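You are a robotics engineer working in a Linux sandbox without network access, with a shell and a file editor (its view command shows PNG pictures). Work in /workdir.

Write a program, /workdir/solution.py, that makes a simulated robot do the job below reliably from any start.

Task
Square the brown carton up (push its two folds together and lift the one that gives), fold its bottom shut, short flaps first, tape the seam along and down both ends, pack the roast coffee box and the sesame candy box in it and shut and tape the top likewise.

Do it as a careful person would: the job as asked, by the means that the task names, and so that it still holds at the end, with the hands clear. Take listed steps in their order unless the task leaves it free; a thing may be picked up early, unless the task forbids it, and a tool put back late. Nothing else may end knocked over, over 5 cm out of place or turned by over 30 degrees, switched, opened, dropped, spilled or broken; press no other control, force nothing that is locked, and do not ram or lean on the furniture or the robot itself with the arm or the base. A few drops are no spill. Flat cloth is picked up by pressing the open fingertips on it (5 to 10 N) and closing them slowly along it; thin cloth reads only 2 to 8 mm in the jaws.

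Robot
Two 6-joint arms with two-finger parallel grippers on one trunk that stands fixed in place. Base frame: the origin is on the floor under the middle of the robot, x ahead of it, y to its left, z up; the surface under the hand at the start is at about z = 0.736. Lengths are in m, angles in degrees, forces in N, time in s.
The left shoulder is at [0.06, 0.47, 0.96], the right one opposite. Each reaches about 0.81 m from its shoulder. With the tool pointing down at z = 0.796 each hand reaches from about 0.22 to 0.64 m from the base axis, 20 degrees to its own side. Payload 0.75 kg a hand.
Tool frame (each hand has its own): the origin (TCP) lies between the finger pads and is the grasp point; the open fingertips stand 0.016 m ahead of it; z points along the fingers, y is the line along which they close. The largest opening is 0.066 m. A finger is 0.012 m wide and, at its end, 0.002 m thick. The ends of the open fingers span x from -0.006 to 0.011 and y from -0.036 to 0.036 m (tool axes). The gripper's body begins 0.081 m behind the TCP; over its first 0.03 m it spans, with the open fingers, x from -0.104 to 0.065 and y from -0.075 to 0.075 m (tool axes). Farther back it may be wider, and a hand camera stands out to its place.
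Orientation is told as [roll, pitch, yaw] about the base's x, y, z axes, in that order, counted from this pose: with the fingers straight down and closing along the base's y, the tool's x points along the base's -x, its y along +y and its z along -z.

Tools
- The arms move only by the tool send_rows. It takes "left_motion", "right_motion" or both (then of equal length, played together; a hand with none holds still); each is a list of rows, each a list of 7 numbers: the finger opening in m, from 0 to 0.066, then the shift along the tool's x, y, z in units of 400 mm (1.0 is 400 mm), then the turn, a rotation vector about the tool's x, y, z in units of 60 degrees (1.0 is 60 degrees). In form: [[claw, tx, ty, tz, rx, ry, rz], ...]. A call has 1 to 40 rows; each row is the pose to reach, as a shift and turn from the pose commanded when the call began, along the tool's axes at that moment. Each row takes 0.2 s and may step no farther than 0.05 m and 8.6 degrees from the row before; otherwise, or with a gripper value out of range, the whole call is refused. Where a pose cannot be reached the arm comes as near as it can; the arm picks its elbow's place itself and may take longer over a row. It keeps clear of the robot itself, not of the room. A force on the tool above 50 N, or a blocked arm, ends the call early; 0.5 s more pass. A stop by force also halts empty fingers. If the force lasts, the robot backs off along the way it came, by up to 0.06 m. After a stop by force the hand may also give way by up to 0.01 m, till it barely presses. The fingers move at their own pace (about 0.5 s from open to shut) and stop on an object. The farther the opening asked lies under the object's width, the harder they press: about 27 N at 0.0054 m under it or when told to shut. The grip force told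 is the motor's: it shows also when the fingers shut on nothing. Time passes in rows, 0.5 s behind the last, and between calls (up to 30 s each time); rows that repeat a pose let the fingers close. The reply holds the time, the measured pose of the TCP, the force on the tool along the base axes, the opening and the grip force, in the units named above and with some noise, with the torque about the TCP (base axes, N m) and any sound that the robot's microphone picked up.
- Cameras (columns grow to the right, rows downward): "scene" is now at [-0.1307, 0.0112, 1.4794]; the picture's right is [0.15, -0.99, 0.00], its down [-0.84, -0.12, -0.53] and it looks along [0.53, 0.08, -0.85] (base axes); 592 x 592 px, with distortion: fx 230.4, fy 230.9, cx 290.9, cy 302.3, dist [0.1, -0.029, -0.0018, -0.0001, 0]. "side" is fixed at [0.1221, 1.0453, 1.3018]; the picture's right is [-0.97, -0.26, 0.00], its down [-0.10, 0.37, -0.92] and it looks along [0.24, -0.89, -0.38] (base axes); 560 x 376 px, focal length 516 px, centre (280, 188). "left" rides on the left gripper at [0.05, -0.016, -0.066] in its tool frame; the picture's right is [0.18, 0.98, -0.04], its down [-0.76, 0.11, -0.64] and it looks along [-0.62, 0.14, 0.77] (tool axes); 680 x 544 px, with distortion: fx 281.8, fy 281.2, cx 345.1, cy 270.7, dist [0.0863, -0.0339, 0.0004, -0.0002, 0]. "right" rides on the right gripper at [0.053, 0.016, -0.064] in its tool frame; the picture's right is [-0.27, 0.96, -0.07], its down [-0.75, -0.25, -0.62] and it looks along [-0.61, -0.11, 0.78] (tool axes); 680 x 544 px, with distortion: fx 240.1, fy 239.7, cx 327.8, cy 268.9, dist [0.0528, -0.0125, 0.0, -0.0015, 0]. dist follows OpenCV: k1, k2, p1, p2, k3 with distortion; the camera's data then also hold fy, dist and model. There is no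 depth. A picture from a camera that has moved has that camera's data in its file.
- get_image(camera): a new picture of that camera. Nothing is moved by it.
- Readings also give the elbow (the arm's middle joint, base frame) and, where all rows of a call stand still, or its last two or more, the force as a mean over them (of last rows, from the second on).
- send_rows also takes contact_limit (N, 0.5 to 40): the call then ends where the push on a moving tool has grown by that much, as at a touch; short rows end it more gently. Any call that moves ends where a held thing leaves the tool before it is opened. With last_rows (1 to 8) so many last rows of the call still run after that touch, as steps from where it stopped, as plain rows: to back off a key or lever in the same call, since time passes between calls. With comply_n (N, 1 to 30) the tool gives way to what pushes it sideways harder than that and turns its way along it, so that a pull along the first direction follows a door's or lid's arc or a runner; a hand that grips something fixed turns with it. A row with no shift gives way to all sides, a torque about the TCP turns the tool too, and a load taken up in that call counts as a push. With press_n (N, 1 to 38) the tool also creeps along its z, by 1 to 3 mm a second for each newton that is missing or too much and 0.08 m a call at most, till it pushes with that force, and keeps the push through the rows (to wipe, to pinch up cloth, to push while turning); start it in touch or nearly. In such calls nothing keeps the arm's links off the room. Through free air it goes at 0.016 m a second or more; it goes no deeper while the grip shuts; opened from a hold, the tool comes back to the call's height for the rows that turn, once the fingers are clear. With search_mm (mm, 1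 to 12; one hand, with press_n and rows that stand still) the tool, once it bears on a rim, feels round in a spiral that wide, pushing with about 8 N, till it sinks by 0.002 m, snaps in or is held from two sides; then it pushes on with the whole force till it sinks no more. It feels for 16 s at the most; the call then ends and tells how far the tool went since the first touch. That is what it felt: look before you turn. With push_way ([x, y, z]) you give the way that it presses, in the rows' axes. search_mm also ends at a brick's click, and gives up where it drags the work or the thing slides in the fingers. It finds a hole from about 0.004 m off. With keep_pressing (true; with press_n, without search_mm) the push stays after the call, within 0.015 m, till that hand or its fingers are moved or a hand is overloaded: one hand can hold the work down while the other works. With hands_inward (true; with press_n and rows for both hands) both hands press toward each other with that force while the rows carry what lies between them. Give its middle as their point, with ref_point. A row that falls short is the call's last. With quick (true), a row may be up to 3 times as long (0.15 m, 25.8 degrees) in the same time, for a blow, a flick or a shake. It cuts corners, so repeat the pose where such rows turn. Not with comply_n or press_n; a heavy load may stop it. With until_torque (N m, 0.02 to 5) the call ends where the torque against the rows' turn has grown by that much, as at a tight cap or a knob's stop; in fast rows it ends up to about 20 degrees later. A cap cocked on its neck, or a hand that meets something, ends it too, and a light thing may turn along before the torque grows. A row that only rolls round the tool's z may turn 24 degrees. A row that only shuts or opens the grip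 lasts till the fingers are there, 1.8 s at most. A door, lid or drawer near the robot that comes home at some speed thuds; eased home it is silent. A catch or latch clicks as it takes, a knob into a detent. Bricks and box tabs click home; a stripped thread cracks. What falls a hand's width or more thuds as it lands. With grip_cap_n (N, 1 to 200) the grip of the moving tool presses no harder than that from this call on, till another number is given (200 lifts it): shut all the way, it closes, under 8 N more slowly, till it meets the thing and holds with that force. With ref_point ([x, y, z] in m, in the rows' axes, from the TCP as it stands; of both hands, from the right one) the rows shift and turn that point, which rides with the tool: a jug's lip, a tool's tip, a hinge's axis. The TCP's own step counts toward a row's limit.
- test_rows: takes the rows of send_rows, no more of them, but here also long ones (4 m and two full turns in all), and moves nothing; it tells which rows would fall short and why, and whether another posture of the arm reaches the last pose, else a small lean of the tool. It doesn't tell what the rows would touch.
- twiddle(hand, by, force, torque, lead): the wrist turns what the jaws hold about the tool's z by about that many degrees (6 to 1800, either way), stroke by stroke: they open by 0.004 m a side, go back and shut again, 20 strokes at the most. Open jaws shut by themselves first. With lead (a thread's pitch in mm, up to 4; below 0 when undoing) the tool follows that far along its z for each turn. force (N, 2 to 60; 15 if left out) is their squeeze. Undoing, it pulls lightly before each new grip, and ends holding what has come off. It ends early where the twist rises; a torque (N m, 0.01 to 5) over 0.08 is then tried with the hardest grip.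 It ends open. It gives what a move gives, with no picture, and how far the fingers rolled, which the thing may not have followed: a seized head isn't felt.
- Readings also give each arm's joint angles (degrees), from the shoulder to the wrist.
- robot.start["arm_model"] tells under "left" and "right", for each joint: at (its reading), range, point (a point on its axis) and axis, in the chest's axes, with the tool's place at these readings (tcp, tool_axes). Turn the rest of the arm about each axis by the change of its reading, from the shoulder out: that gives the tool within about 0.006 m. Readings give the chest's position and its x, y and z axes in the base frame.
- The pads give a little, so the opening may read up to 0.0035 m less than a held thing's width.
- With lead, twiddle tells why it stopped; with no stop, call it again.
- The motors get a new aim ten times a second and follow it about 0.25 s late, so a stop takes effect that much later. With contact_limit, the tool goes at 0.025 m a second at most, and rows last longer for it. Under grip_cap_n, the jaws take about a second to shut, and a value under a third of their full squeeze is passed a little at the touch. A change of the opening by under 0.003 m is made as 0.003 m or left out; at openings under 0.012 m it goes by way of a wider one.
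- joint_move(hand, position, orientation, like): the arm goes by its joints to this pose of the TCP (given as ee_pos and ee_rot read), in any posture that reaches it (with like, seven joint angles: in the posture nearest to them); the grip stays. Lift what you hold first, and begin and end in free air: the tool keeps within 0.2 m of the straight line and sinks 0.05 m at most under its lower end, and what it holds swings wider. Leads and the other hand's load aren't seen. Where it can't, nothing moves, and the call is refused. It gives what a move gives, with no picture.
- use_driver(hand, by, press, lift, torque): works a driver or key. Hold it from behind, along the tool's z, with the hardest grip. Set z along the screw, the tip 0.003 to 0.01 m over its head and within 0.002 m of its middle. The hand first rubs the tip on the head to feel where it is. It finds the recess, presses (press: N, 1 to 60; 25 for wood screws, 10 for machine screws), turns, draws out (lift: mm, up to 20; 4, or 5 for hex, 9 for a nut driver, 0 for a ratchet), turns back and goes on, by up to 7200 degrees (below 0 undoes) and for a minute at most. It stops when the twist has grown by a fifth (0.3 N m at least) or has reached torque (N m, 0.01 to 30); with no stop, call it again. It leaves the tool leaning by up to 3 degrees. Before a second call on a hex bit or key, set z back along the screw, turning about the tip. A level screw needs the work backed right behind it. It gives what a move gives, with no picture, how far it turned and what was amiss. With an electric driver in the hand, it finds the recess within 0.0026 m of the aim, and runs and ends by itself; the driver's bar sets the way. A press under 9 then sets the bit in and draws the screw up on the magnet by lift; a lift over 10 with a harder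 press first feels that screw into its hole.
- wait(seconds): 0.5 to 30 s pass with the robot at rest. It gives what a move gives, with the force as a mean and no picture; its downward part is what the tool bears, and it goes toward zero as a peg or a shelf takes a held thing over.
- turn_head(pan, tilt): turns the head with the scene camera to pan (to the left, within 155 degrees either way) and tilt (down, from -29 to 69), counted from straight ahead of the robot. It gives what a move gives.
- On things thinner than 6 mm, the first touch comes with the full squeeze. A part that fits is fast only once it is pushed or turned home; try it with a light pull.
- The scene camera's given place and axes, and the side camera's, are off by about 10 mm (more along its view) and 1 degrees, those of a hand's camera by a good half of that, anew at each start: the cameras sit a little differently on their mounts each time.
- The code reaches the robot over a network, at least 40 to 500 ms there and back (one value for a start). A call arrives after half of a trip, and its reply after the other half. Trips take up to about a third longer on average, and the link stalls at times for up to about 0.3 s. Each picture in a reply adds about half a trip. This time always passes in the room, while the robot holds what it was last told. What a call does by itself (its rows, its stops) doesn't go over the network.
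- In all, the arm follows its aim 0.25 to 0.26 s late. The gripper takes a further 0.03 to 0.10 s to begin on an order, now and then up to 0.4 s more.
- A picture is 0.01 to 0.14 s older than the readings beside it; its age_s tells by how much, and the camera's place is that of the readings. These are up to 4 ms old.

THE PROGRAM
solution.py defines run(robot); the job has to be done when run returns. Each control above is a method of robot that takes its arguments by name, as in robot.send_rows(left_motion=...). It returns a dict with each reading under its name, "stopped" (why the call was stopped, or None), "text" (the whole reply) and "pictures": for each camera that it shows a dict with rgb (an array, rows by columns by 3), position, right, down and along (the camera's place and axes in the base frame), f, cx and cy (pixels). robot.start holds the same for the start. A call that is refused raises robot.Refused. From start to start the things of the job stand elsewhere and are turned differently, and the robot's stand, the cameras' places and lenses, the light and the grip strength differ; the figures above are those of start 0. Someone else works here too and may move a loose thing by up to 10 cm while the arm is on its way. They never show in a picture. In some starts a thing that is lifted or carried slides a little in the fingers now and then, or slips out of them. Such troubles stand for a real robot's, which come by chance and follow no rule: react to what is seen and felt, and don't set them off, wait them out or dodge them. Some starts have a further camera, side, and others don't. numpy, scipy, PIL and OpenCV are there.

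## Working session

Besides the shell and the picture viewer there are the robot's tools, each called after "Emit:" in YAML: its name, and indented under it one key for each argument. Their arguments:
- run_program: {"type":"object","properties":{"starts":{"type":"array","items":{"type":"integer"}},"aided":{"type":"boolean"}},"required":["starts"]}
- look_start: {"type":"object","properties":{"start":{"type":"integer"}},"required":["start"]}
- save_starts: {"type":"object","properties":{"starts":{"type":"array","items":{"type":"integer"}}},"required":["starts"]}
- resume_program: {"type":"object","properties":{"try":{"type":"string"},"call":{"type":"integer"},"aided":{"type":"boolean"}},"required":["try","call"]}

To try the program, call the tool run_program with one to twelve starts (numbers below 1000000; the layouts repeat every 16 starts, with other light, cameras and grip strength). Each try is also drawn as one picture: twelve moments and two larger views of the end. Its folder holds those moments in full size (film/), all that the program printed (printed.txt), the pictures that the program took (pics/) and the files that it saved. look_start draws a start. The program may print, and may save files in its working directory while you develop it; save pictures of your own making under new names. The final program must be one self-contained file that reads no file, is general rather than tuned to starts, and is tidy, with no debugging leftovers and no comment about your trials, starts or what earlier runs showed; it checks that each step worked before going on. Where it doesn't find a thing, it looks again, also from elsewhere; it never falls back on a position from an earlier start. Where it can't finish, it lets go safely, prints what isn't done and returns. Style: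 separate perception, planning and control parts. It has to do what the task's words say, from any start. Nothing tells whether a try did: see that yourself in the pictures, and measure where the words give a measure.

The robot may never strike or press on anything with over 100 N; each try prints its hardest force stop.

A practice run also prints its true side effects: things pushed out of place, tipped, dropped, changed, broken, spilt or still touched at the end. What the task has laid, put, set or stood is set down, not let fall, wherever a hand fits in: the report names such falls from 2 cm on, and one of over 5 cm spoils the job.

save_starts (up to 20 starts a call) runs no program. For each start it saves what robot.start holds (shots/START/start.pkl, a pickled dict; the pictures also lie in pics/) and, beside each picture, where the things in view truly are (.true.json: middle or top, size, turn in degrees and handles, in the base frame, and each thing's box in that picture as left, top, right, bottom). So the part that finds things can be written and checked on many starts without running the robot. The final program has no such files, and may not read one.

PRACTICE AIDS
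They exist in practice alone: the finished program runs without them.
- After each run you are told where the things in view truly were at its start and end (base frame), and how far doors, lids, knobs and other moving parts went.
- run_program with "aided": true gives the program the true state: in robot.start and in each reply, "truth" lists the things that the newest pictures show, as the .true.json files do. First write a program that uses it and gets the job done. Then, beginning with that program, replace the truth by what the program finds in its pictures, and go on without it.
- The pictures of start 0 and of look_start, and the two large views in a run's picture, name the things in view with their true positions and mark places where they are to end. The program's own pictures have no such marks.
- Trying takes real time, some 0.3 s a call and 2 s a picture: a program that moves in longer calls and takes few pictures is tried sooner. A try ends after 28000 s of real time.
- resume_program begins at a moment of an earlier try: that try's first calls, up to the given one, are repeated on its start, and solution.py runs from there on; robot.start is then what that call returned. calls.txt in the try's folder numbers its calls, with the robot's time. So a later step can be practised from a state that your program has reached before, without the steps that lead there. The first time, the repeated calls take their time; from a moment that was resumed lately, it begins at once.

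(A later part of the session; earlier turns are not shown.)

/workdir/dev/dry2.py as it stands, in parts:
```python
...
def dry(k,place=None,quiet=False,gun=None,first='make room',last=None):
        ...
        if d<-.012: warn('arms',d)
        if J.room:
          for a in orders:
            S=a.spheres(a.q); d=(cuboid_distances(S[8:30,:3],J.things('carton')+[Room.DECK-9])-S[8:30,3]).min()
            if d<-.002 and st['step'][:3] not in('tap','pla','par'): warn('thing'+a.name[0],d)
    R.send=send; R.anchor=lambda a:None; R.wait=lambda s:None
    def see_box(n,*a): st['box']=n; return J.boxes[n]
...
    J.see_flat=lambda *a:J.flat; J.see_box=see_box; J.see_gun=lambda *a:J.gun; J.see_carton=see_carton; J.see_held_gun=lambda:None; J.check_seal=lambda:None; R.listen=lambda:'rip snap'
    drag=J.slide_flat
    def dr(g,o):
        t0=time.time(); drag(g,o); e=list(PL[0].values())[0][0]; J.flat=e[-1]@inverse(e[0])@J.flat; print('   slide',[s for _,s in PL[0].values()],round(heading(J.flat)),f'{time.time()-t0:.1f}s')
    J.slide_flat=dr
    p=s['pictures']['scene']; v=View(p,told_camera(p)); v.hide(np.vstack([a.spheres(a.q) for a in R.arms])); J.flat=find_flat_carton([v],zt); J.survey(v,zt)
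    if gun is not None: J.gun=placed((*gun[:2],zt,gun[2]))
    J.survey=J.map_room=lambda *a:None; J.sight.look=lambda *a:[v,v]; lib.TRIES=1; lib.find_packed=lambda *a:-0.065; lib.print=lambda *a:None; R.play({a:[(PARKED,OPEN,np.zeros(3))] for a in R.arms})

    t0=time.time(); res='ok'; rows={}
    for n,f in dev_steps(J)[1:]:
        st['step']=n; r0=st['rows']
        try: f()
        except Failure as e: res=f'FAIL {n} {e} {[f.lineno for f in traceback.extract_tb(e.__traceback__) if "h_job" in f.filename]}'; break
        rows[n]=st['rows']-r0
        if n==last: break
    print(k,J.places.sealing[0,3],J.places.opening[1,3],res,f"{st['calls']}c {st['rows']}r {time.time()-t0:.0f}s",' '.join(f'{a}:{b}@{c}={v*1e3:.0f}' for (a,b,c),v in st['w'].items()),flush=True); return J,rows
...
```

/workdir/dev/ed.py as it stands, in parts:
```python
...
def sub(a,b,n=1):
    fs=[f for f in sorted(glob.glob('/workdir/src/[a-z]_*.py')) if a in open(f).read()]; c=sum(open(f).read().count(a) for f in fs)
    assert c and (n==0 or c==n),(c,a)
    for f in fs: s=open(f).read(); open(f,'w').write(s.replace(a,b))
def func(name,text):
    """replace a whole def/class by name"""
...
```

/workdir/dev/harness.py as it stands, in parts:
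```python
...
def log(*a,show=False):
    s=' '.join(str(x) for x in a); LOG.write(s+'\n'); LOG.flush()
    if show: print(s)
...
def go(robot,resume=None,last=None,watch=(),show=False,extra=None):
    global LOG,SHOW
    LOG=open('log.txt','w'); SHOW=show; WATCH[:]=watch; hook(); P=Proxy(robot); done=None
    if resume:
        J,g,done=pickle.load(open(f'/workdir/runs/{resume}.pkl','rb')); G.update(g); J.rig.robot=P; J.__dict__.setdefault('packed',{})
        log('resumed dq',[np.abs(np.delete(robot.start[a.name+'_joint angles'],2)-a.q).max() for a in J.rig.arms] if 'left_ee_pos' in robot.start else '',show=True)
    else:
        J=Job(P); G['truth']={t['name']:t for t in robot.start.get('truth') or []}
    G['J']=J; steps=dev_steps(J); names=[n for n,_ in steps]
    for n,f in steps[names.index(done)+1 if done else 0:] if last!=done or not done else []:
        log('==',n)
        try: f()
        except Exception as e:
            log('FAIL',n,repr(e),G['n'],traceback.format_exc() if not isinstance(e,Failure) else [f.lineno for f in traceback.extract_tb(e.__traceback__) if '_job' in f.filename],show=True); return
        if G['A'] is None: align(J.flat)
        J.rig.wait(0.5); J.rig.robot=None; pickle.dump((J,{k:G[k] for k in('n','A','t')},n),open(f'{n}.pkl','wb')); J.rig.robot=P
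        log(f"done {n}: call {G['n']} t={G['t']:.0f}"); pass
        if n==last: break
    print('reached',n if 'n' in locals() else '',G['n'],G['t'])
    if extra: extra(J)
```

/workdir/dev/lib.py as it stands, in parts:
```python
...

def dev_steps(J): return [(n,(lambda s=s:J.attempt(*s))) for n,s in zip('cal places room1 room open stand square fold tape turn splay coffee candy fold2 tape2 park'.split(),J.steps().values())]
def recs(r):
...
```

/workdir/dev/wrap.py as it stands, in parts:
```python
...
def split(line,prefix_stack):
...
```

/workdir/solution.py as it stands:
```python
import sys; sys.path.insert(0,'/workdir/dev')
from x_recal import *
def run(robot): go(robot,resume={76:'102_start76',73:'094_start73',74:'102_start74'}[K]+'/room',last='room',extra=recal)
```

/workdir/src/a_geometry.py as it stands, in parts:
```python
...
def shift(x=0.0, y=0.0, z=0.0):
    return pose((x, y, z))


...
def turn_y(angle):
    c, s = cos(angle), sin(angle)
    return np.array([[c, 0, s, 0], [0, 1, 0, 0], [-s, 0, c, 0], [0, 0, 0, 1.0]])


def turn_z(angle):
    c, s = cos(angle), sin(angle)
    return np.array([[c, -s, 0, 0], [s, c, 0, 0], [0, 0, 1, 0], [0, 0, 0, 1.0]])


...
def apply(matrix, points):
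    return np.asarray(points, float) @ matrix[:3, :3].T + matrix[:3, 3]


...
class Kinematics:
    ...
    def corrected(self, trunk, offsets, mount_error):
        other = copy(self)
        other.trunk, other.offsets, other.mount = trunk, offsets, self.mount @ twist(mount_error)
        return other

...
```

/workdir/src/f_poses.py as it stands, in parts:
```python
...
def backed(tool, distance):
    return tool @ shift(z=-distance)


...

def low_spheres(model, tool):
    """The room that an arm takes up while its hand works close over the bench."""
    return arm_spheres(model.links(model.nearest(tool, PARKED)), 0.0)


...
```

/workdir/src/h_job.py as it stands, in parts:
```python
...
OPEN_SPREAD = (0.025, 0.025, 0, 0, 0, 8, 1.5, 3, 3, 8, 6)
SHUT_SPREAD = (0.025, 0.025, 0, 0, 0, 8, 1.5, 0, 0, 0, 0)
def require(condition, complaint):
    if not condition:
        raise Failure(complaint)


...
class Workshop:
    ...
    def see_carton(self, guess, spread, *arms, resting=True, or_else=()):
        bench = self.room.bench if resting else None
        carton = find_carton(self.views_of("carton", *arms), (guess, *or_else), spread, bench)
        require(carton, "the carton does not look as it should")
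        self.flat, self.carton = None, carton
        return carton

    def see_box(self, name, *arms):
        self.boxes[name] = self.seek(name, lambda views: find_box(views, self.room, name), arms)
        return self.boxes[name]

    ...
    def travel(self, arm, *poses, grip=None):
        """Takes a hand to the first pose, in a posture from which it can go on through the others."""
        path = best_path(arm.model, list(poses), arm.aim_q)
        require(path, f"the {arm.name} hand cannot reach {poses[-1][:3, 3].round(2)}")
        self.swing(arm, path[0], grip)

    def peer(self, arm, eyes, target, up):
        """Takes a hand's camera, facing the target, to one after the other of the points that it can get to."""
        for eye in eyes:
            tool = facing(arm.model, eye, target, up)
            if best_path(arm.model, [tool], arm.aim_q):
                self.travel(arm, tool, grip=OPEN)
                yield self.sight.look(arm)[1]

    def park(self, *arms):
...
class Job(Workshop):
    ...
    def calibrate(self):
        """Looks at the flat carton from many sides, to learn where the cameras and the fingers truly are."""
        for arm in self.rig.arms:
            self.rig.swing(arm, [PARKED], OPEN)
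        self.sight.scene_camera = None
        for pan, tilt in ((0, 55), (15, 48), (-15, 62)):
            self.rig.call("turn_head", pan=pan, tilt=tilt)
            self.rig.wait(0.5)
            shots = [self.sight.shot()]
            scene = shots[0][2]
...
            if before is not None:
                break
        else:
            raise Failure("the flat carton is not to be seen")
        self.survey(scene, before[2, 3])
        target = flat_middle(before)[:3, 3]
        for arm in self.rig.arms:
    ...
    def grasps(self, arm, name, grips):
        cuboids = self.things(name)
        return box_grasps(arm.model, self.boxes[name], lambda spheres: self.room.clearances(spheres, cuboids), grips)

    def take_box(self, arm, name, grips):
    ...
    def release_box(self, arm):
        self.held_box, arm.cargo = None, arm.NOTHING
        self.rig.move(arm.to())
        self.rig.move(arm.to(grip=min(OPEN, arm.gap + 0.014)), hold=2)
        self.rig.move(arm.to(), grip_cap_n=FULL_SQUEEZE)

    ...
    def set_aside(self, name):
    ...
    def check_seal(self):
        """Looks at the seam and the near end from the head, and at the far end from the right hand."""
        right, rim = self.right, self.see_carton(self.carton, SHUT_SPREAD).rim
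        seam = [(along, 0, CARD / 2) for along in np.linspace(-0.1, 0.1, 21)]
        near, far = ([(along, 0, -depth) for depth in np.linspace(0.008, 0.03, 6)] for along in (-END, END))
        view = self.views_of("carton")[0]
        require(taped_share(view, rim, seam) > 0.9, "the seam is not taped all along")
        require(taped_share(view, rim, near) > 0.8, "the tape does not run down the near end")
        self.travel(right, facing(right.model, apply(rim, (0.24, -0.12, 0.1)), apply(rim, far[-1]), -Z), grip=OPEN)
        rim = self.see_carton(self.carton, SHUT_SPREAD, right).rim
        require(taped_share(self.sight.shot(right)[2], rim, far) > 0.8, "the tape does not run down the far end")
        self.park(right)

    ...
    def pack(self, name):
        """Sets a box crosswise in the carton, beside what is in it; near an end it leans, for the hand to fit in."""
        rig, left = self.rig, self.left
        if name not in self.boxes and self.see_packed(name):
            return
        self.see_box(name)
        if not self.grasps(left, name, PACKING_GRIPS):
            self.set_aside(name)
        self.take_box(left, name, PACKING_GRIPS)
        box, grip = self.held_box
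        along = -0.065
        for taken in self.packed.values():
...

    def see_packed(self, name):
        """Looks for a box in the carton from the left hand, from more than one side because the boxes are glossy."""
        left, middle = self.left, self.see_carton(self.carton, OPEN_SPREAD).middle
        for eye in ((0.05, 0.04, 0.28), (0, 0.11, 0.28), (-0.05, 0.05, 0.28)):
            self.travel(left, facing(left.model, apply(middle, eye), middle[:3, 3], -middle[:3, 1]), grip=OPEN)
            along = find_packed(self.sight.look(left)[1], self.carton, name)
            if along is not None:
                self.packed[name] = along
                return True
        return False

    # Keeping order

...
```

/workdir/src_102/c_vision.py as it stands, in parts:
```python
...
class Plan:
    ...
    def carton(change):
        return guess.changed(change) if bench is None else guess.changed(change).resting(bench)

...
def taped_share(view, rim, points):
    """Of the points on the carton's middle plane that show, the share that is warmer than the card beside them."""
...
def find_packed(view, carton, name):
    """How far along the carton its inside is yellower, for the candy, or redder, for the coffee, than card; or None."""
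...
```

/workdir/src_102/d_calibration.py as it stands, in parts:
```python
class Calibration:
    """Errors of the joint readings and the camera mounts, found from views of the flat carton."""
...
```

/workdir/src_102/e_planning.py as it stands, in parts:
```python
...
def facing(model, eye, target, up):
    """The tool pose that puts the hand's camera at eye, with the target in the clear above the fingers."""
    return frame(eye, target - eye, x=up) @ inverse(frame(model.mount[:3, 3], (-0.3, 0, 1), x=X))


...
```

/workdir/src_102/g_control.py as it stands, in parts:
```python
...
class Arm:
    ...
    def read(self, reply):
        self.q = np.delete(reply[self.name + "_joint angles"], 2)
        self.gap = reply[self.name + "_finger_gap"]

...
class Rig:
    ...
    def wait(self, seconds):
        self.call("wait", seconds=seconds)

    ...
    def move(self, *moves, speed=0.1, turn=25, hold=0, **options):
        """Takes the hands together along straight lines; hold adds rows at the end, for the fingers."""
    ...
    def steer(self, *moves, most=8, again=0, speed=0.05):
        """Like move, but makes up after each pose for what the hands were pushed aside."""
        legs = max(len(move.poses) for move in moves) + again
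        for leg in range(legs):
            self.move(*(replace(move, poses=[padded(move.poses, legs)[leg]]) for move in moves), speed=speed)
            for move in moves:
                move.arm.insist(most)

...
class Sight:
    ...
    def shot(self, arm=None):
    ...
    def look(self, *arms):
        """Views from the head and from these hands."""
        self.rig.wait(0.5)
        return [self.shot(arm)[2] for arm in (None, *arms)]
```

```bash
cd /workdir/dev && python3 - <<'E'
from ed import *
sub('''                yield self.sight.look(arm)[1]
''','''                self.rig.wait(0.5)
                yield self.sight.shot(arm)[2]
''')
sub('''        self.travel(right, facing(right.model, apply(rim, (0.24, -0.12, 0.1)), apply(rim, far[-1]), -Z), grip=OPEN)
        rim = self.see_carton(self.carton, SHUT_SPREAD, right).rim
        require(taped_share(self.sight.shot(right)[2], rim, far) > 0.8, "the tape does not run down the far end")
''','''        eyes = apply(rim, [(0.23, -0.13, 0.1), (0.21, -0.15, 0.09), (0.19, -0.17, 0.06)])
        require(any(taped_share(view, self.see_carton(self.carton, SHUT_SPREAD, right).rim, far) > 0.8
                    for view in self.peer(right, eyes, apply(rim, far[-1]), -Z)), "the far end is not taped")
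''')
sub('"the tape does not run down the near end"','"the near end is not taped"')
func('see_packed','''
    def see_packed(self, name):
        """Looks for a box in the carton from the left hand, from more than one side because the boxes are glossy."""
        middle = self.see_carton(self.carton, OPEN_SPREAD).middle
        eyes = apply(middle, [(0.05, 0.04, 0.28), (0, 0.11, 0.28), (-0.05, 0.05, 0.28)])
        for view in self.peer(self.left, eyes, middle[:3, 3], -middle[:3, 1]):
            along = find_packed(view, self.carton, name)
            if along is not None:
                self.packed[name] = along
                return True
        return False
''')
func('pack','''
    def lower_box(self, along):
        """Sets the held box crosswise in the carton and tells whether it went in; else it is taken out again."""
        rig, left, (box, grip) = self.rig, self.left, self.held_box
        entry = np.clip(along, 0, 0.02)

        def tool(along, height):
            return stowed(self.carton, box, along, height) @ grip

        self.travel(left, tool(entry, 0.2), tool(entry, 0.085), tool(along, 0))
        self.see_carton(self.carton, OPEN_SPREAD)
        try:
            for height in (0.18, 0.13, 0.085, 0.065, 0.035, 0.012, 0):
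                rig.steer(left.to(tool(entry if height > 0.08 else along, height)), most=2, speed=0.07)
                if left.lag[2] < -0.016:
                    return False
            self.release_box(left)
            return True
        finally:
            way_out = (tool(entry, up) for up in (0.085, 0.19) if up > height)
            rig.move(left.to(backed(left.aim, 0.035), *way_out), speed=0.08)

    def pack(self, name):
        """Sets a box in the carton, at its near end or else beside what is in it."""
        if name not in self.boxes and self.see_packed(name):
            return
        self.see_box(name)
        if not self.grasps(self.left, name, PACKING_GRIPS):
            self.set_aside(name)
        self.take_box(self.left, name, PACKING_GRIPS)
        along = -0.06
        for taken in self.packed.values():
            along = np.copysign(np.clip(0.083 - abs(taken), 0.016, 0.06), -taken)
        places = np.clip(along + np.sign(along) * np.array([0, -0.01, 0.015, 0.03]), -0.068, 0.068)
        require(any(map(self.lower_box, places)), f"the {name} does not go in")
        require(self.see_packed(name), f"the {name} is not in the carton")
''')
sub('''def low_spheres(''','''def stowed(carton, box, along, height):
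    """The pose of a box crosswise over the carton's floor; toward an end it leans, for the hand to fit in."""
    lean = 420 * (np.clip(along, -0.018, 0.018) - along)
    floor = 2 * CARD - HALF_SHUT + box.size[1] / 2 * abs(sin(lean))
    return carton.middle @ shift(along, min(0.008, height / 8), floor + height) @ turn_y(lean) @ turn_z(90)


def low_spheres(''')
E
sed -i "s/'cal places room1 room open/'cal places room1 room lay recal open/" lib.py
sed -i "s/if G\['A'\] is None: align(J.flat)/if G['A'] is None or n=='recal': align(J.flat)/; s/J.__dict__.setdefault('packed',{})/J.__dict__.setdefault('packed',{}); J.fold_heights=cycle((.002,.004,0,.003)); J.__dict__.setdefault('calibrated_at',np.eye(4))/; s/J.rig.robot=None; pickle/J.rig.robot=None; fh=J.__dict__.pop('fold_heights'); pickle/; s/'wb')); J.rig.robot=P$/'wb')); J.rig.robot=P; J.fold_heights=fh/" harness.py; grep -n fold_heights harness.py | cut -c1-260
cd ..; python3 - <<'E'
import glob,re
for f in sorted(glob.glob('runs/094_*/log.txt')+glob.glob('runs/102_*/log.txt')):
    L=[l for l in open(f) if re.search(r'\[pack:\d+\]',l) and 'lag' in l]
    z=[int(re.search(r'lag\[(.*?)\]',l)[1].split()[2]) for l in L]
    print(f[5:16],z)
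E
```

```text
109:        J,g,done=pickle.load(open(f'/workdir/runs/{resume}.pkl','rb')); G.update(g); J.rig.robot=P; J.__dict__.setdefault('packed',{}); J.fold_heights=cycle((.002,.004,0,.003)); J.__dict__.setdefault('calibrated_at',np.eye(4))
120:        J.rig.wait(0.5); J.rig.robot=None; fh=J.__dict__.pop('fold_heights'); pickle.dump((J,{k:G[k] for k in('n','A','t')},n),open(f'{n}.pkl','wb')); J.rig.robot=P; J.fold_heights=fh
094_start48 [4, 3, 1, 0, 0, 0, -2, -3, 4, 2, 2, 1, 1, -1, -3, -2]
094_start58 [6, 0, 0, 0, -2, 3, 2, -5, 9, 0, 0, -1, 1, 2, 3, -5]
094_start59 [0, 1, 0, -2, 2, 2, -5, -2, 1, 3, 0, 0, 1, 1, -2, -3]
094_start60 [1, 2, 3, 1, -2, 2, 1, -1, 6, 2, 1, 3, 3, 3, 2, -8]
094_start61 [3, 1, -2, 1, -2, 2, 0, -2, 5, -1, -1, 0, 2, -1, 2, -7]
094_start62 [7, 2, 1, 1, 0, 3, 0, -6, 5, 1, 2, 2, 1, 1, 0, -6]
094_start63 [4, 3, 3, 0, 0, 2, -1, -5, -1, 4, 0, 0, 3, 1, 0, -8]
094_start67 [4, 1, -1, 1, -2, 2, -1, -7, 6, -2, -1, 2, -1, 0, -1, -9]
094_start72 [6, 3, 2, 2, -1, 2, 1, -7, 3, 4, 2, 0, 0, 2, 2, -8]
094_start73 [0, 2, 0, 0, -1, 2, 3, -5, 4, -2, 1, 0, 1, -1, 2, -4]
102_start74 [2, 2, -1, -2, 2, 2, 1, -7, 2, 1, 0, 2, 2, -2, 0, -5]
102_start75 [0, 2, 0, -2, 2, 1, -1, -5, -2, 3, 1, 0, 1, 1, 1, -6]
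102_start76 [4, -1, -1, 1, 1, 0, -1, -8, 4, -1, 1, -1, -25, -46, -55, 1, 6, -1, 1, -3, -27, -46, -55, 2]
102_start77 [1, 2, 0, -2, 1, 3, 1, -4, -1, 2, 0, 4, 1, -1, 1, -10]
102_start78 [8, 1, 1, 1, 1, 1, -4, -2, 0, 3, 1, 0, 1, 1, 1, -5]
102_start79 [0, 2, 0, -1, 0, 2, 1, 1, 3, 1, 0, 2, 1, 0, 0, -6]
102_start80 []
102_start81 [-1, 2, 0, -1, 2, -2, 1, 0, 1, 2, -1, 1, 2, 1, 0, -6]
102_start82 []
102_start83 [4, 7, 4, 1, 4, 3, 3, -8, 15, 4, 4, 5, 5, 3, 3, -6]
102_start84 [3, 1, 0, 2, 0, 2, -2, -4, 1, -1, 0, 1, 1, 0, 1, -4]
102_start85 [1, 1, 2, 1, 0, -1, 1, -4, -1, 4, -1, 6, 1, -1, 0, -9]
```

```bash
cd /workdir/dev && python3 - <<'E'
s=open('dry2.py').read()
s=s.replace("J.check_seal=lambda:None; ","lib.taped_share=lambda *a:1; J.calibrate=lambda:None; J.calibrated_at=np.eye(4); ")
s=s.replace("J.sight.look=lambda *a:[v,v];","J.sight.look=lambda *a:[v,v]; J.sight.shot=lambda *a:(0,0,v);")
s=s.replace("lib.find_packed=lambda *a:-0.065","lib.find_packed=lambda *a:-0.058")
s=s.replace("\n    t0=time.time(); res='ok'","""    import os; rg=np.random.default_rng(k+1000*int(os.environ.get('SEED',0)))
    if os.environ.get('SEED'):
        for a in R.arms: e=rg.normal(size=12)*Calibration.ARM; a.model=a.told.corrected(np.eye(4),e[:6],e[6:])
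    t0=time.time(); res='ok'""")
open('dry2.py','w').write(s)
E
cat > drymany.sh <<'E'
cd /workdir/dev; export SEED=${1:-1}; (python3 dry2.py $(seq 0 31) 100 101 102 103 > /tmp/a.txt 2>&1 &  python3 dry2.py $(seq 104 139) >/tmp/b.txt 2>&1; wait); cat /tmp/a.txt /tmp/b.txt | grep -v -E "^ +slide|ok [0-9]+c [0-9]+r [0-9]+s $" | cut -c1-220
E
timeout 570 bash drymany.sh 1
```

```text
5 0.385 0.04 ok 442c 2451r 6s tape:deckr@590=-5 tape2:deckr@590=-5
11 0.385 0.04 ok 421c 2418r 6s stand:deckl@429=-9 fold2:deckl@551=-3
12 0.385 0.04 ok 455c 2467r 9s lay:deckl@324=-4
15 0.385 0.04 ok 421c 2429r 6s room:deckl@245=-1 room:deckl@246=-10 room:deckl@247=-0
Traceback (most recent call last):
  File "/workdir/dev/dry2.py", line 56, in <module>
    for k in sys.argv[1:]: J,rows=dry(int(k))
                                  ~~~^^^^^^^^
  File "/workdir/dev/dry2.py", line 50, in dry
    try: f()
         ~^^
  File "/workdir/dev/lib.py", line 31, in <lambda>
    def dev_steps(J): return [(n,(lambda s=s:J.attempt(*s))) for n,s in zip('cal places room1 room lay recal open stand square fold tape turn splay coffee candy fold2 tape2 park'.split(),J.steps().values())]
                                             ~~~~~~~~~^^^^
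  File "/workdir/src/h_job.py", line 915, in attempt
    return step(*arguments)
  File "/workdir/src/h_job.py", line 209, in choose_places
    self.see_box(name)
    ~~~~~~~~~~~~^^^^^^
  File "/workdir/dev/dry2.py", line 34, in see_box
    def see_box(n,*a): st['box']=n; return J.boxes[n]
                                           ~~~~~~~^^^
KeyError: 'roast coffee box'
104 0.385 0.04 ok 444c 2538r 6s stand:deckl@429=-2
118 0.385 0.04 ok 423c 2462r 7s stand:deckl@429=-3
Traceback (most recent call last):
  File "/workdir/dev/dry2.py", line 56, in <module>
    for k in sys.argv[1:]: J,rows=dry(int(k))
                                  ~~~^^^^^^^^
  File "/workdir/dev/dry2.py", line 50, in dry
    try: f()
         ~^^
  File "/workdir/dev/lib.py", line 31, in <lambda>
    def dev_steps(J): return [(n,(lambda s=s:J.attempt(*s))) for n,s in zip('cal places room1 room lay recal open stand square fold tape turn splay coffee candy fold2 tape2 park'.split(),J.steps().values())]
                                             ~~~~~~~~~^^^^
  File "/workdir/src/h_job.py", line 915, in attempt
    return step(*arguments)
  File "/workdir/src/h_job.py", line 209, in choose_places
    self.see_box(name)
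    ~~~~~~~~~~~~^^^^^^
  File "/workdir/dev/dry2.py", line 34, in see_box
    def see_box(n,*a): st['box']=n; return J.boxes[n]
                                           ~~~~~~~^^^
KeyError: 'roast coffee box'
```

```bash
cd /workdir && ls && ls dev && cat dev/drymany.sh && awk 'length>120' src/*.py | head && wc -l src/*.py
```

```text
__pycache__
dev
pics
runs
shots
solution.py
src
src_074
src_080
src_082
src_085
src_094
src_102
start0
view
__pycache__
_a.py
a_geometry.py
allstarts.py
ba.py
boxcand.py
build.sh
cal1.pkl
cal13.pkl
calstudy.py
cam.py
coll.py
ctl.py
dry.py
dry2.py
dryall.sh
drymany.sh
ed.py
edgestat.py
ends.py
fine.py
fitmodel.py
fitmodel2.py
fitsag.py
gunswing.py
handview.py
harness.py
inside.py
kin.py
lc.sh
lg.sh
lib.py
mk.sh
mkcal.py
mkd.sh
mont.py
reachmap.py
rebox.py
rebox2.py
rec.py
recarton.py
regun.py
regun2.py
regun3.py
roller.py
seal.py
steps.py
stiff.py
strips.py
t_cal.py
t_cal2.py
t_grasp.py
t_gun.py
t_lay.py
t_occ.py
t_spot.py
wl.py
wrap.py
x_recal.py
cd /workdir/dev; export SEED=${1:-1}; (python3 dry2.py $(seq 0 31) 100 101 102 103 > /tmp/a.txt 2>&1 &  python3 dry2.py $(seq 104 139) >/tmp/b.txt 2>&1; wait); cat /tmp/a.txt /tmp/b.txt | grep -v -E "^ +slide|ok [0-9]+c [0-9]+r [0-9]+s $" | cut -c1-220
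   232 src/a_geometry.py
   158 src/b_shapes.py
   445 src/c_vision.py
    55 src/d_calibration.py
   201 src/e_planning.py
   297 src/f_poses.py
   288 src/g_control.py
   956 src/h_job.py
  2632 total
```

```bash
cd /workdir && cat dev/dry2.py && cat dev/mk.sh dev/mkd.sh dev/build.sh
```

```text
"""kinematic dry run with ideal perception"""
from lib import *
import lib,traceback
PL=[0]; _sp=lib.sliding_plan
def _sp2(*a): PL[0]=_sp(*a); return PL[0]
lib.sliding_plan=_sp2; _pp=lib.pushing_plan
def _pp2(*a): PL[0]=_pp(*a); return PL[0]
lib.pushing_plan=_pp2
class Bot:
    class Refused(Exception): pass
def dry(k,place=None,quiet=False,gun=None,first='make room',last=None):
    t=truth(k); Bot.start=s=start(k); J=Job(Bot); R=J.rig; zt=t['roast coffee box']['foot_top_z'][0]; st=dict(rows=0,calls=0,step='',w={})
    def warn(kind,val):
        f=[f for f in traceback.extract_stack() if 'h_job' in f.filename]; key=(st['step'],kind,[x for x in f if x.name not in('swing','travel','park')][-1].lineno); st['w'][key]=min(val,st['w'].get(key,9))
    def send(orders,**o):
        st['calls']+=1; st['rows']+=max(map(len,orders.values()))
        for rows in zip(*orders.values()):
            for a,(T,g) in zip(orders,rows):
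                if norm((T-a.sent)[:3,3])>.05 or norm(rotation_between(T,a.sent))>8.6: warn('step',0)
                a.sent=T; a.grip=g; q=a.told.nearest(T,a.__dict__.get('cq',a.q))
                if q is None or a.told.margin(q)<0: warn('reach'+a.name[0],0); continue
                a.cq=q; S=arm_spheres(a.told.links(q),g)[:-7]; d=(cuboid_distances(S[:,:3],[Room.DECK])-S[:,3]).min()
                if d<0: warn('deck'+a.name[0],d)
                d=elbow_room(a.told,q)
                if d<0.005: warn('self'+a.name[0],d)
        for a in orders: a.q=a.aim_q; a.gap=a.grip or (J.boxes[st['box']].size[1] if o.get('grip_cap_n') and not J.held_box else a.gap if J.held_box else .022 if 'gun' in st['step'] or 'gun' in ''.join(f.name for f in traceback.extract_stack()) else .002)
        A,B=(a.spheres(a.q) for a in R.arms); d=(norm(A[:,None,:3]-B[:,:3])-A[:,3:]-B[:,3]).min()
        if d<-.012: warn('arms',d)
        if J.room:
          for a in orders:
            S=a.spheres(a.q); d=(cuboid_distances(S[8:30,:3],J.things('carton')+[Room.DECK-9])-S[8:30,3]).min()
            if d<-.002 and st['step'][:3] not in('tap','pla','par'): warn('thing'+a.name[0],d)
    R.send=send; R.anchor=lambda a:None; R.wait=lambda s:None
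    def see_box(n,*a): st['box']=n; return J.boxes[n]
    def see_carton(g,sp,*a,resting=True,or_else=()): J.flat=None; J.carton=g.resting(zt) if resting else g; return J.carton
    J.see_flat=lambda *a:J.flat; J.see_box=see_box; J.see_gun=lambda *a:J.gun; J.see_carton=see_carton; J.see_held_gun=lambda:None; lib.taped_share=lambda *a:1; J.calibrate=lambda:None; J.calibrated_at=np.eye(4); R.listen=lambda:'rip snap'
    drag=J.slide_flat
    def dr(g,o):
        t0=time.time(); drag(g,o); e=list(PL[0].values())[0][0]; J.flat=e[-1]@inverse(e[0])@J.flat; print('   slide',[s for _,s in PL[0].values()],round(heading(J.flat)),f'{time.time()-t0:.1f}s')
    J.slide_flat=dr
    p=s['pictures']['scene']; v=View(p,told_camera(p)); v.hide(np.vstack([a.spheres(a.q) for a in R.arms])); J.flat=find_flat_carton([v],zt); J.survey(v,zt)
    if gun is not None: J.gun=placed((*gun[:2],zt,gun[2]))
    J.survey=J.map_room=lambda *a:None; J.sight.look=lambda *a:[v,v]; J.sight.shot=lambda *a:(0,0,v); lib.TRIES=1; lib.find_packed=lambda *a:-0.058; lib.print=lambda *a:None; R.play({a:[(PARKED,OPEN,np.zeros(3))] for a in R.arms})
    import os; rg=np.random.default_rng(k+1000*int(os.environ.get('SEED',0)))
    if os.environ.get('SEED'):
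        for a in R.arms: e=rg.normal(size=12)*Calibration.ARM; a.model=a.told.corrected(np.eye(4),e[:6],e[6:])
    t0=time.time(); res='ok'; rows={}
    for n,f in dev_steps(J)[1:]:
        st['step']=n; r0=st['rows']
        try: f()
        except Failure as e: res=f'FAIL {n} {e} {[f.lineno for f in traceback.extract_tb(e.__traceback__) if "h_job" in f.filename]}'; break
        rows[n]=st['rows']-r0
        if n==last: break
    print(k,J.places.sealing[0,3],J.places.opening[1,3],res,f"{st['calls']}c {st['rows']}r {time.time()-t0:.0f}s",' '.join(f'{a}:{b}@{c}={v*1e3:.0f}' for (a,b,c),v in st['w'].items()),flush=True); return J,rows
if __name__=='__main__':
    for k in sys.argv[1:]: J,rows=dry(int(k))
#!/bin/bash
# usage: mk.sh "resume='056_start1/cal',last='room'"
cat > /workdir/solution.py <<EOT
import sys; sys.path.insert(0,'/workdir/dev')
from harness import *
def run(robot): go(robot,$1)
EOT
#!/bin/bash
cat > /workdir/solution.py <<EOT
import sys; sys.path.insert(0,'/workdir/dev')
from harness import *
$2
def run(robot): go(robot,$1)
EOT
#!/bin/bash
cat /workdir/src/[a-z]_*.py > /workdir/solution.py && python3 -m py_compile /workdir/solution.py && wc /workdir/solution.py
```

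```bash
cd /workdir && python3 - <<'E'
p='dev/dry2.py'; s=open(p).read()
s=s.replace("    for k in sys.argv[1:]: J,rows=dry(int(k))","    for k in sys.argv[1:]:\n        try: J,rows=dry(int(k))\n        except KeyError as e: print(k,'SKIP',e,flush=True)")
open(p,'w').write(s)
E
sed -n 1,330p src/h_job.py
```

```text
# ----------------------------------------------------------------------------
# The job
# ----------------------------------------------------------------------------

SHUT = (90, 90, 90, 90)
GENTLE_SQUEEZE, FULL_SQUEEZE = 11, 200
TRIES = 4

LYING_SPREAD = (0.02, 0.02, 0, 0, 0, 5, 6, 0, 0, 0, 0)
SUNKEN_SPREAD = (0.03, 0.03, 0, 0, 0, 8, 15, 0, 0, 0, 0)
HANGING_SPREAD = (0.02, 0.02, 0.01, 10, 10, 10, 10, 0, 0, 0, 0)
STANDING_SPREAD = (0.025, 0.025, 0, 0, 0, 10, 8, 3, 3, 3, 3)
OPEN_SPREAD = (0.025, 0.025, 0, 0, 0, 8, 1.5, 3, 3, 8, 6)
SHUT_SPREAD = (0.025, 0.025, 0, 0, 0, 8, 1.5, 0, 0, 0, 0)


def require(condition, complaint):
    if not condition:
        raise Failure(complaint)


def close_to(a, b, distance, angle):
    return norm((a - b)[:3, 3]) < distance and norm(rotation_between(a, b)) < angle


class Workshop:
    """What is known of the bench and the things on it, and how the arms get about among them."""

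    def __init__(self, robot):
        self.rig = Rig(robot)
        self.sight = Sight(self.rig)
        self.left, self.right = self.rig.arms
        self.room = Room(BENCH_HEIGHT, *np.ones(Plan.GRID.shape))
        self.flat = self.carton = self.gun = None
        self.boxes = {}

    def things(self, *but):
        """The bulk of the things that lie on the bench, without the named ones."""
        bulks = {name: box.shape() for name, box in self.boxes.items()}
        if self.gun is not None:
            bulks["tape gun"] = gun_bulk(self.gun)
        if self.carton or self.flat is not None:
            bulks["carton"] = self.carton.shape() if self.carton else flat_bulk(self.flat)
        return [solid for name, bulk in bulks.items() if name not in but for solid in bulk]

    def views_of(self, name, *arms):
        return [view.without(self.things(name)) for view in self.sight.look(*arms)]

    def glances(self, name, arms):
        """Views in which to seek a thing: as the arms stand, then with the idle ones parked, then from their hands."""
        views = self.views_of(name, *arms)
        yield views
        if arms:
            yield views[1:]
            return
        idle = [arm for arm in self.rig.arms if not arm.holds and not arm.push.any()]
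        self.park(*idle)
        yield self.views_of(name)
        for arm in idle:
            for share in (0.75, 0):
                target = np.array([0.42, share * arm.model.shoulder[1], self.room.bench])
                for q in self.viewpoints(arm, target, 0.33, 1):
                    self.swing(arm, q, OPEN)
                    yield self.views_of(name, arm)[1:]
            self.park(arm)

    def viewpoints(self, arm, target, nearest, count):
        def is_free(q):
            return self.room.clearances(arm.spheres(q), cuboids).min() > 0.06

        cuboids = self.things()
        return viewpoints(arm.model, target, (nearest, 0.38), is_free, count)

    def seek(self, name, find, arms):
        for found in map(find, self.glances(name, arms)):
            if found is not None:
                return found
        raise Failure(f"the {name} is not to be seen")

    def see_flat(self, *arms):
        self.flat = self.seek("carton", lambda views: find_flat_carton(views, self.room.bench, last=self.flat), arms)
        self.carton = None
        return self.flat

    def see_carton(self, guess, spread, *arms, resting=True, or_else=()):
        bench = self.room.bench if resting else None
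        carton = find_carton(self.views_of("carton", *arms), (guess, *or_else), spread, bench)
        require(carton, "the carton does not look as it should")
        self.flat, self.carton = None, carton
        return carton

    def see_box(self, name, *arms):
        self.boxes[name] = self.seek(name, lambda views: find_box(views, self.room, name), arms)
        return self.boxes[name]

    def see_gun(self, *arms):
        self.gun = self.seek("tape gun", lambda views: find_gun(views, self.room.bench, self.gun), arms)
        return self.gun

    def map_room(self, view, bench):
        self.room = Room(bench, *survey_bench(view, bench, self.things()))

    def survey(self, view, bench):
        """Finds the bench's extent, and what shows of the gun and the boxes, round the known flat carton."""
        self.boxes, self.gun = {}, find_gun([view.without(flat_shape(self.flat))], bench)
        self.map_room(view, bench)
        for name in 2 * list(BOX_SIZES):
            box = find_box([view.without(self.things(name))], self.room, name)
            if box:
                self.boxes[name] = box
        self.map_room(view, bench)

    def swing(self, arm, goal, grip=None):
        """Takes an arm to these joint angles, round whatever is in the way and never turning its load over."""
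        arm.ease()
        other = self.rig.other(arm)
        cuboids, others = self.things(), other.spheres(other.q)
        least = min(0.02, elbow_room(arm.model, arm.aim_q), elbow_room(arm.model, goal)) - 0.005

        def allowed(q):
            return arm.model.tool(q)[2, :3] @ arm.cargo.top > -0.3 and elbow_room(arm.model, q) > least

        def clearances(spheres):
            return self.room.clearances(spheres, cuboids, others)

        for _ in range(TRIES):
            route = Router(arm.spheres, clearances, allowed, arm.aim_q, goal).route()
            require(route, f"the {arm.name} arm finds no way")
            with suppress(FellShort):
                return self.rig.swing(arm, route, grip)
        raise Failure(f"the {arm.name} arm does not follow its way")

    def travel(self, arm, *poses, grip=None):
        """Takes a hand to the first pose, in a posture from which it can go on through the others."""
        path = best_path(arm.model, list(poses), arm.aim_q)
        require(path, f"the {arm.name} hand cannot reach {poses[-1][:3, 3].round(2)}")
        self.swing(arm, path[0], grip)

    def peer(self, arm, eyes, target, up):
        """Takes a hand's camera, facing the target, to one after the other of the points that it can get to."""
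        for eye in eyes:
            tool = facing(arm.model, eye, target, up)
            if best_path(arm.model, [tool], arm.aim_q):
                self.travel(arm, tool, grip=OPEN)
                self.rig.wait(0.5)
                yield self.sight.shot(arm)[2]

    def park(self, *arms):
        for arm in arms:
            self.swing(arm, PARKED)


class Job(Workshop):
    """The steps of the job. Each one looks first, and checks what it has done."""

    def __init__(self, robot):
        super().__init__(robot)
        self.calibrated_at = self.places = self.gun_home = self.gun_grip = self.held_box = None
        self.gun_way_back, self.astray, self.packed = np.eye(4), list(BOX_SIZES), {}
        self.fold_heights = cycle((0.002, 0.004, 0, 0.003, 0.001, 0.005))

    # Getting ready

    def calibrate(self):
        """Looks at the flat carton from many sides, to learn where the cameras and the fingers truly are."""
        for arm in self.rig.arms:
            self.rig.swing(arm, [PARKED], OPEN)
        self.sight.scene_camera = None
        for pan, tilt in ((0, 55), (15, 48), (-15, 62)):
            self.rig.call("turn_head", pan=pan, tilt=tilt)
            self.rig.wait(0.5)
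            shots = [self.sight.shot()]
            scene = shots[0][2]
            self.flat = before = find_flat_carton([scene], BENCH_HEIGHT, 0.015, self.flat)
            if before is not None:
                break
        else:
            raise Failure("the flat carton is not to be seen")
        self.survey(scene, before[2, 3])
        target = flat_middle(before)[:3, 3]
        for arm in self.rig.arms:
            for q in telling_views(arm.model, self.viewpoints(arm, target, 0.22, 90), target, 8):
                self.swing(arm, q)
                self.rig.wait(0.5)
                shots.append(self.sight.shot(arm))
            self.park(arm)
        require(close_to(before, self.see_flat(), 0.003, 1), "the carton was moved while it was measured")
        calibration = Calibration({arm.name: arm.told for arm in self.rig.arms}, scene.camera, before)
        require(np.percentile(calibration.solve(shots), 25) > 0.5, "the cameras do not agree")
        self.sight.scene_camera, self.flat = calibration.scene, placed(calibration.base)
        for arm in self.rig.arms:
            arm.model = calibration.arms[arm.name]
        self.calibrated_at = flat_middle(self.flat)

    def calibrate_again(self):
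        """A calibration holds best where it was made, so it is made anew if the carton has come far since."""
        self.park(self.left, self.right)
        if not close_to(flat_middle(self.places.opening), self.calibrated_at, 0.12, 45):
            self.calibrate()
        self.choose_places()

    def choose_places(self):
        view = self.sight.look()[0]
        self.survey(view, self.flat[2, 3])
        self.see_gun()
        for name in BOX_SIZES.keys() - self.boxes.keys():
            self.see_box(name)
        self.map_room(view, self.room.bench)
        self.park(self.left, self.right)
        self.places = Places(self.room, self.right.model, self.gun)

    def make_room(self):
        """Sets the next box down beside the work place, ready for packing; the handiest one comes first."""
        def handiness(name):
            return max((merit for merit, _, _ in self.grasps(self.left, name, SHIFTING_GRIPS)), default=-np.inf)

        for name in set(self.astray) - self.boxes.keys():
            self.see_box(name)
        name = max(self.astray, key=handiness)
        self.set_aside(name)
        self.astray.remove(name)

    # Boxes

    def grasps(self, arm, name, grips):
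        cuboids = self.things(name)
        return box_grasps(arm.model, self.boxes[name], lambda spheres: self.room.clearances(spheres, cuboids), grips)

    def take_box(self, arm, name, grips):
        for _ in range(3):
            grasps = self.grasps(arm, name, grips)
            require(grasps, f"the {arm.name} hand cannot take the {name}")
            _, expected, grip = grasps[0]
            self.travel(arm, backed(expected.base @ grip, 0.1), expected.base @ grip, grip=OPEN)
            box = self.see_box(name, arm)
            box = replace(box, base=box.base @ turn_z(180 * (box.base[:3, 0] @ expected.base[:3, 0] < 0)))
            if close_to(box.base, expected.base, 0.015, 12):
                break
        else:
            raise Failure(f"the {name} does not stay in its place")
        grip = raised(grip, box.size[2] - expected.size[2])
        tool = box.base @ grip
        self.rig.steer(arm.to(backed(tool, 0.04)), most=2, speed=0.08)
        self.rig.reach_down(arm, tool)
        self.rig.move(arm.to(grip=0), hold=5, grip_cap_n=GENTLE_SQUEEZE)
        require(abs(arm.gap + 0.002 - box.size[1]) < 0.009, f"the fingers missed the {name}")
        self.held_box = self.boxes.pop(name), grip
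        arm.cargo = Cargo(filling_spheres(box.shape(), tool), tool[2, :3], 5000 * box.size.prod())
        self.rig.hoist(arm, 0.04)

    def release_box(self, arm):
        self.held_box, arm.cargo = None, arm.NOTHING
        self.rig.move(arm.to())
        self.rig.move(arm.to(grip=min(OPEN, arm.gap + 0.014)), hold=2)
        self.rig.move(arm.to(), grip_cap_n=FULL_SQUEEZE)

    def put_box(self, arm, places):
        box, grip = self.held_box

        def clear(q):
            return min(elbow_room(arm.model, q), *self.room.clearances(arm_spheres(arm.model.links(q), OPEN))) > 0.005

        def reachable(base):
            path = best_path(arm.model, [raised(base @ grip, 0.06), base @ grip], PARKED)
            return path and all(map(clear, path))

        base = next(filter(reachable, places), None)
        require(base is not None, f"there is no room for the {box.name}")
        self.travel(arm, raised(base @ grip, 0.04), base @ grip)
        self.rig.steer(arm.to(raised(base @ grip, 0.012), raised(base @ grip, -0.001)), most=3)
        self.release_box(arm)
        self.boxes[box.name] = replace(box, base=base)
        self.rig.move(arm.to(raised(arm.aim, 0.06), grip=OPEN))

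    def set_aside(self, name):
        box = self.see_box(name)
        if not self.grasps(self.left, name, SHIFTING_GRIPS):
            self.park(self.left)
            self.take_box(self.right, name, SHIFTING_GRIPS)
            self.put_box(self.right, relay_places(self.room, self.left.model, box, self.things()))
            self.park(self.right)
        self.take_box(self.left, name, SHIFTING_GRIPS)
        one_more = any(other != name for other in self.astray)
        self.put_box(self.left, parking_places(self.room, self.left.model, self.places, box, self.things(), one_more))

    # Squaring the carton up

    def span(self):
        return norm(apply(self.left.pose, TIP * Z) - apply(self.right.pose, TIP * Z))

    def slide_flat(self, goal, offset):
        """Takes the flat carton between the fingertips and brings it toward a goal, close over the bench."""
        rig, start = self.rig, self.flat
        problem = {arm: arm.model for arm in rig.arms}, self.room, self.things("carton"), start, goal
        plan = sliding_plan(*problem) or pushing_plan(*problem)
        require(plan, "the hands do not get at the flat carton's edges")

        def at(stage, out, height, force=0):
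            return [arm.to(raised(at_edge(edges[stage], *stance, out), height + offset),
                           push=-force * edges[stage][:3, 1]) for arm, (edges, stance) in plan.items()]

        def clamped():
            return self.span() > norm(apply(self.left.aim - self.right.aim, TIP * Z)) - 0.016

        for arm, (edges, stance) in plan.items():
            tools = [at_edge(edge, *stance, 0.008) for edge in edges]
            self.travel(arm, raised(tools[0], 0.07), *tools, grip=0)
        if not close_to(self.see_flat(), start, 0.005, 2):
            return
        for out, height in ((0.015, 0.025), (0.015, 0.01), (0.014, 0.003), (0.01, 0.002), (0.006, 0.001), (0.002, 0)):
            rig.steer(*at(0, out, height), most=3)
        rig.move(*at(0, -0.002, 0), speed=0.02)
        if len(plan) == 1:
            rig.move(*at(-1, 0, 0.001), speed=0.02, contact_limit=30)
            return rig.move(*at(-1, 0.012, 0.05))
        rig.move(*at(0, 0, 0, 7))
        for stage in range(4):
            rig.move(*at(stage, 0, 0.011, 7), speed=0.05)
            if not clamped():
                break
        rig.move(*at(stage, 0, 0.005, 7))
        rig.move(*at(stage, 0.015, 0.005), speed=0.04)
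        rig.move(*at(stage, 0.015, 0.055))

    def lay_out(self):
        """Brings the flat carton to where both hands reach its folds."""
        goal = self.places.opening
        for offset in (0, 0, -0.001, 0, 0.001, -0.002, 0):
```

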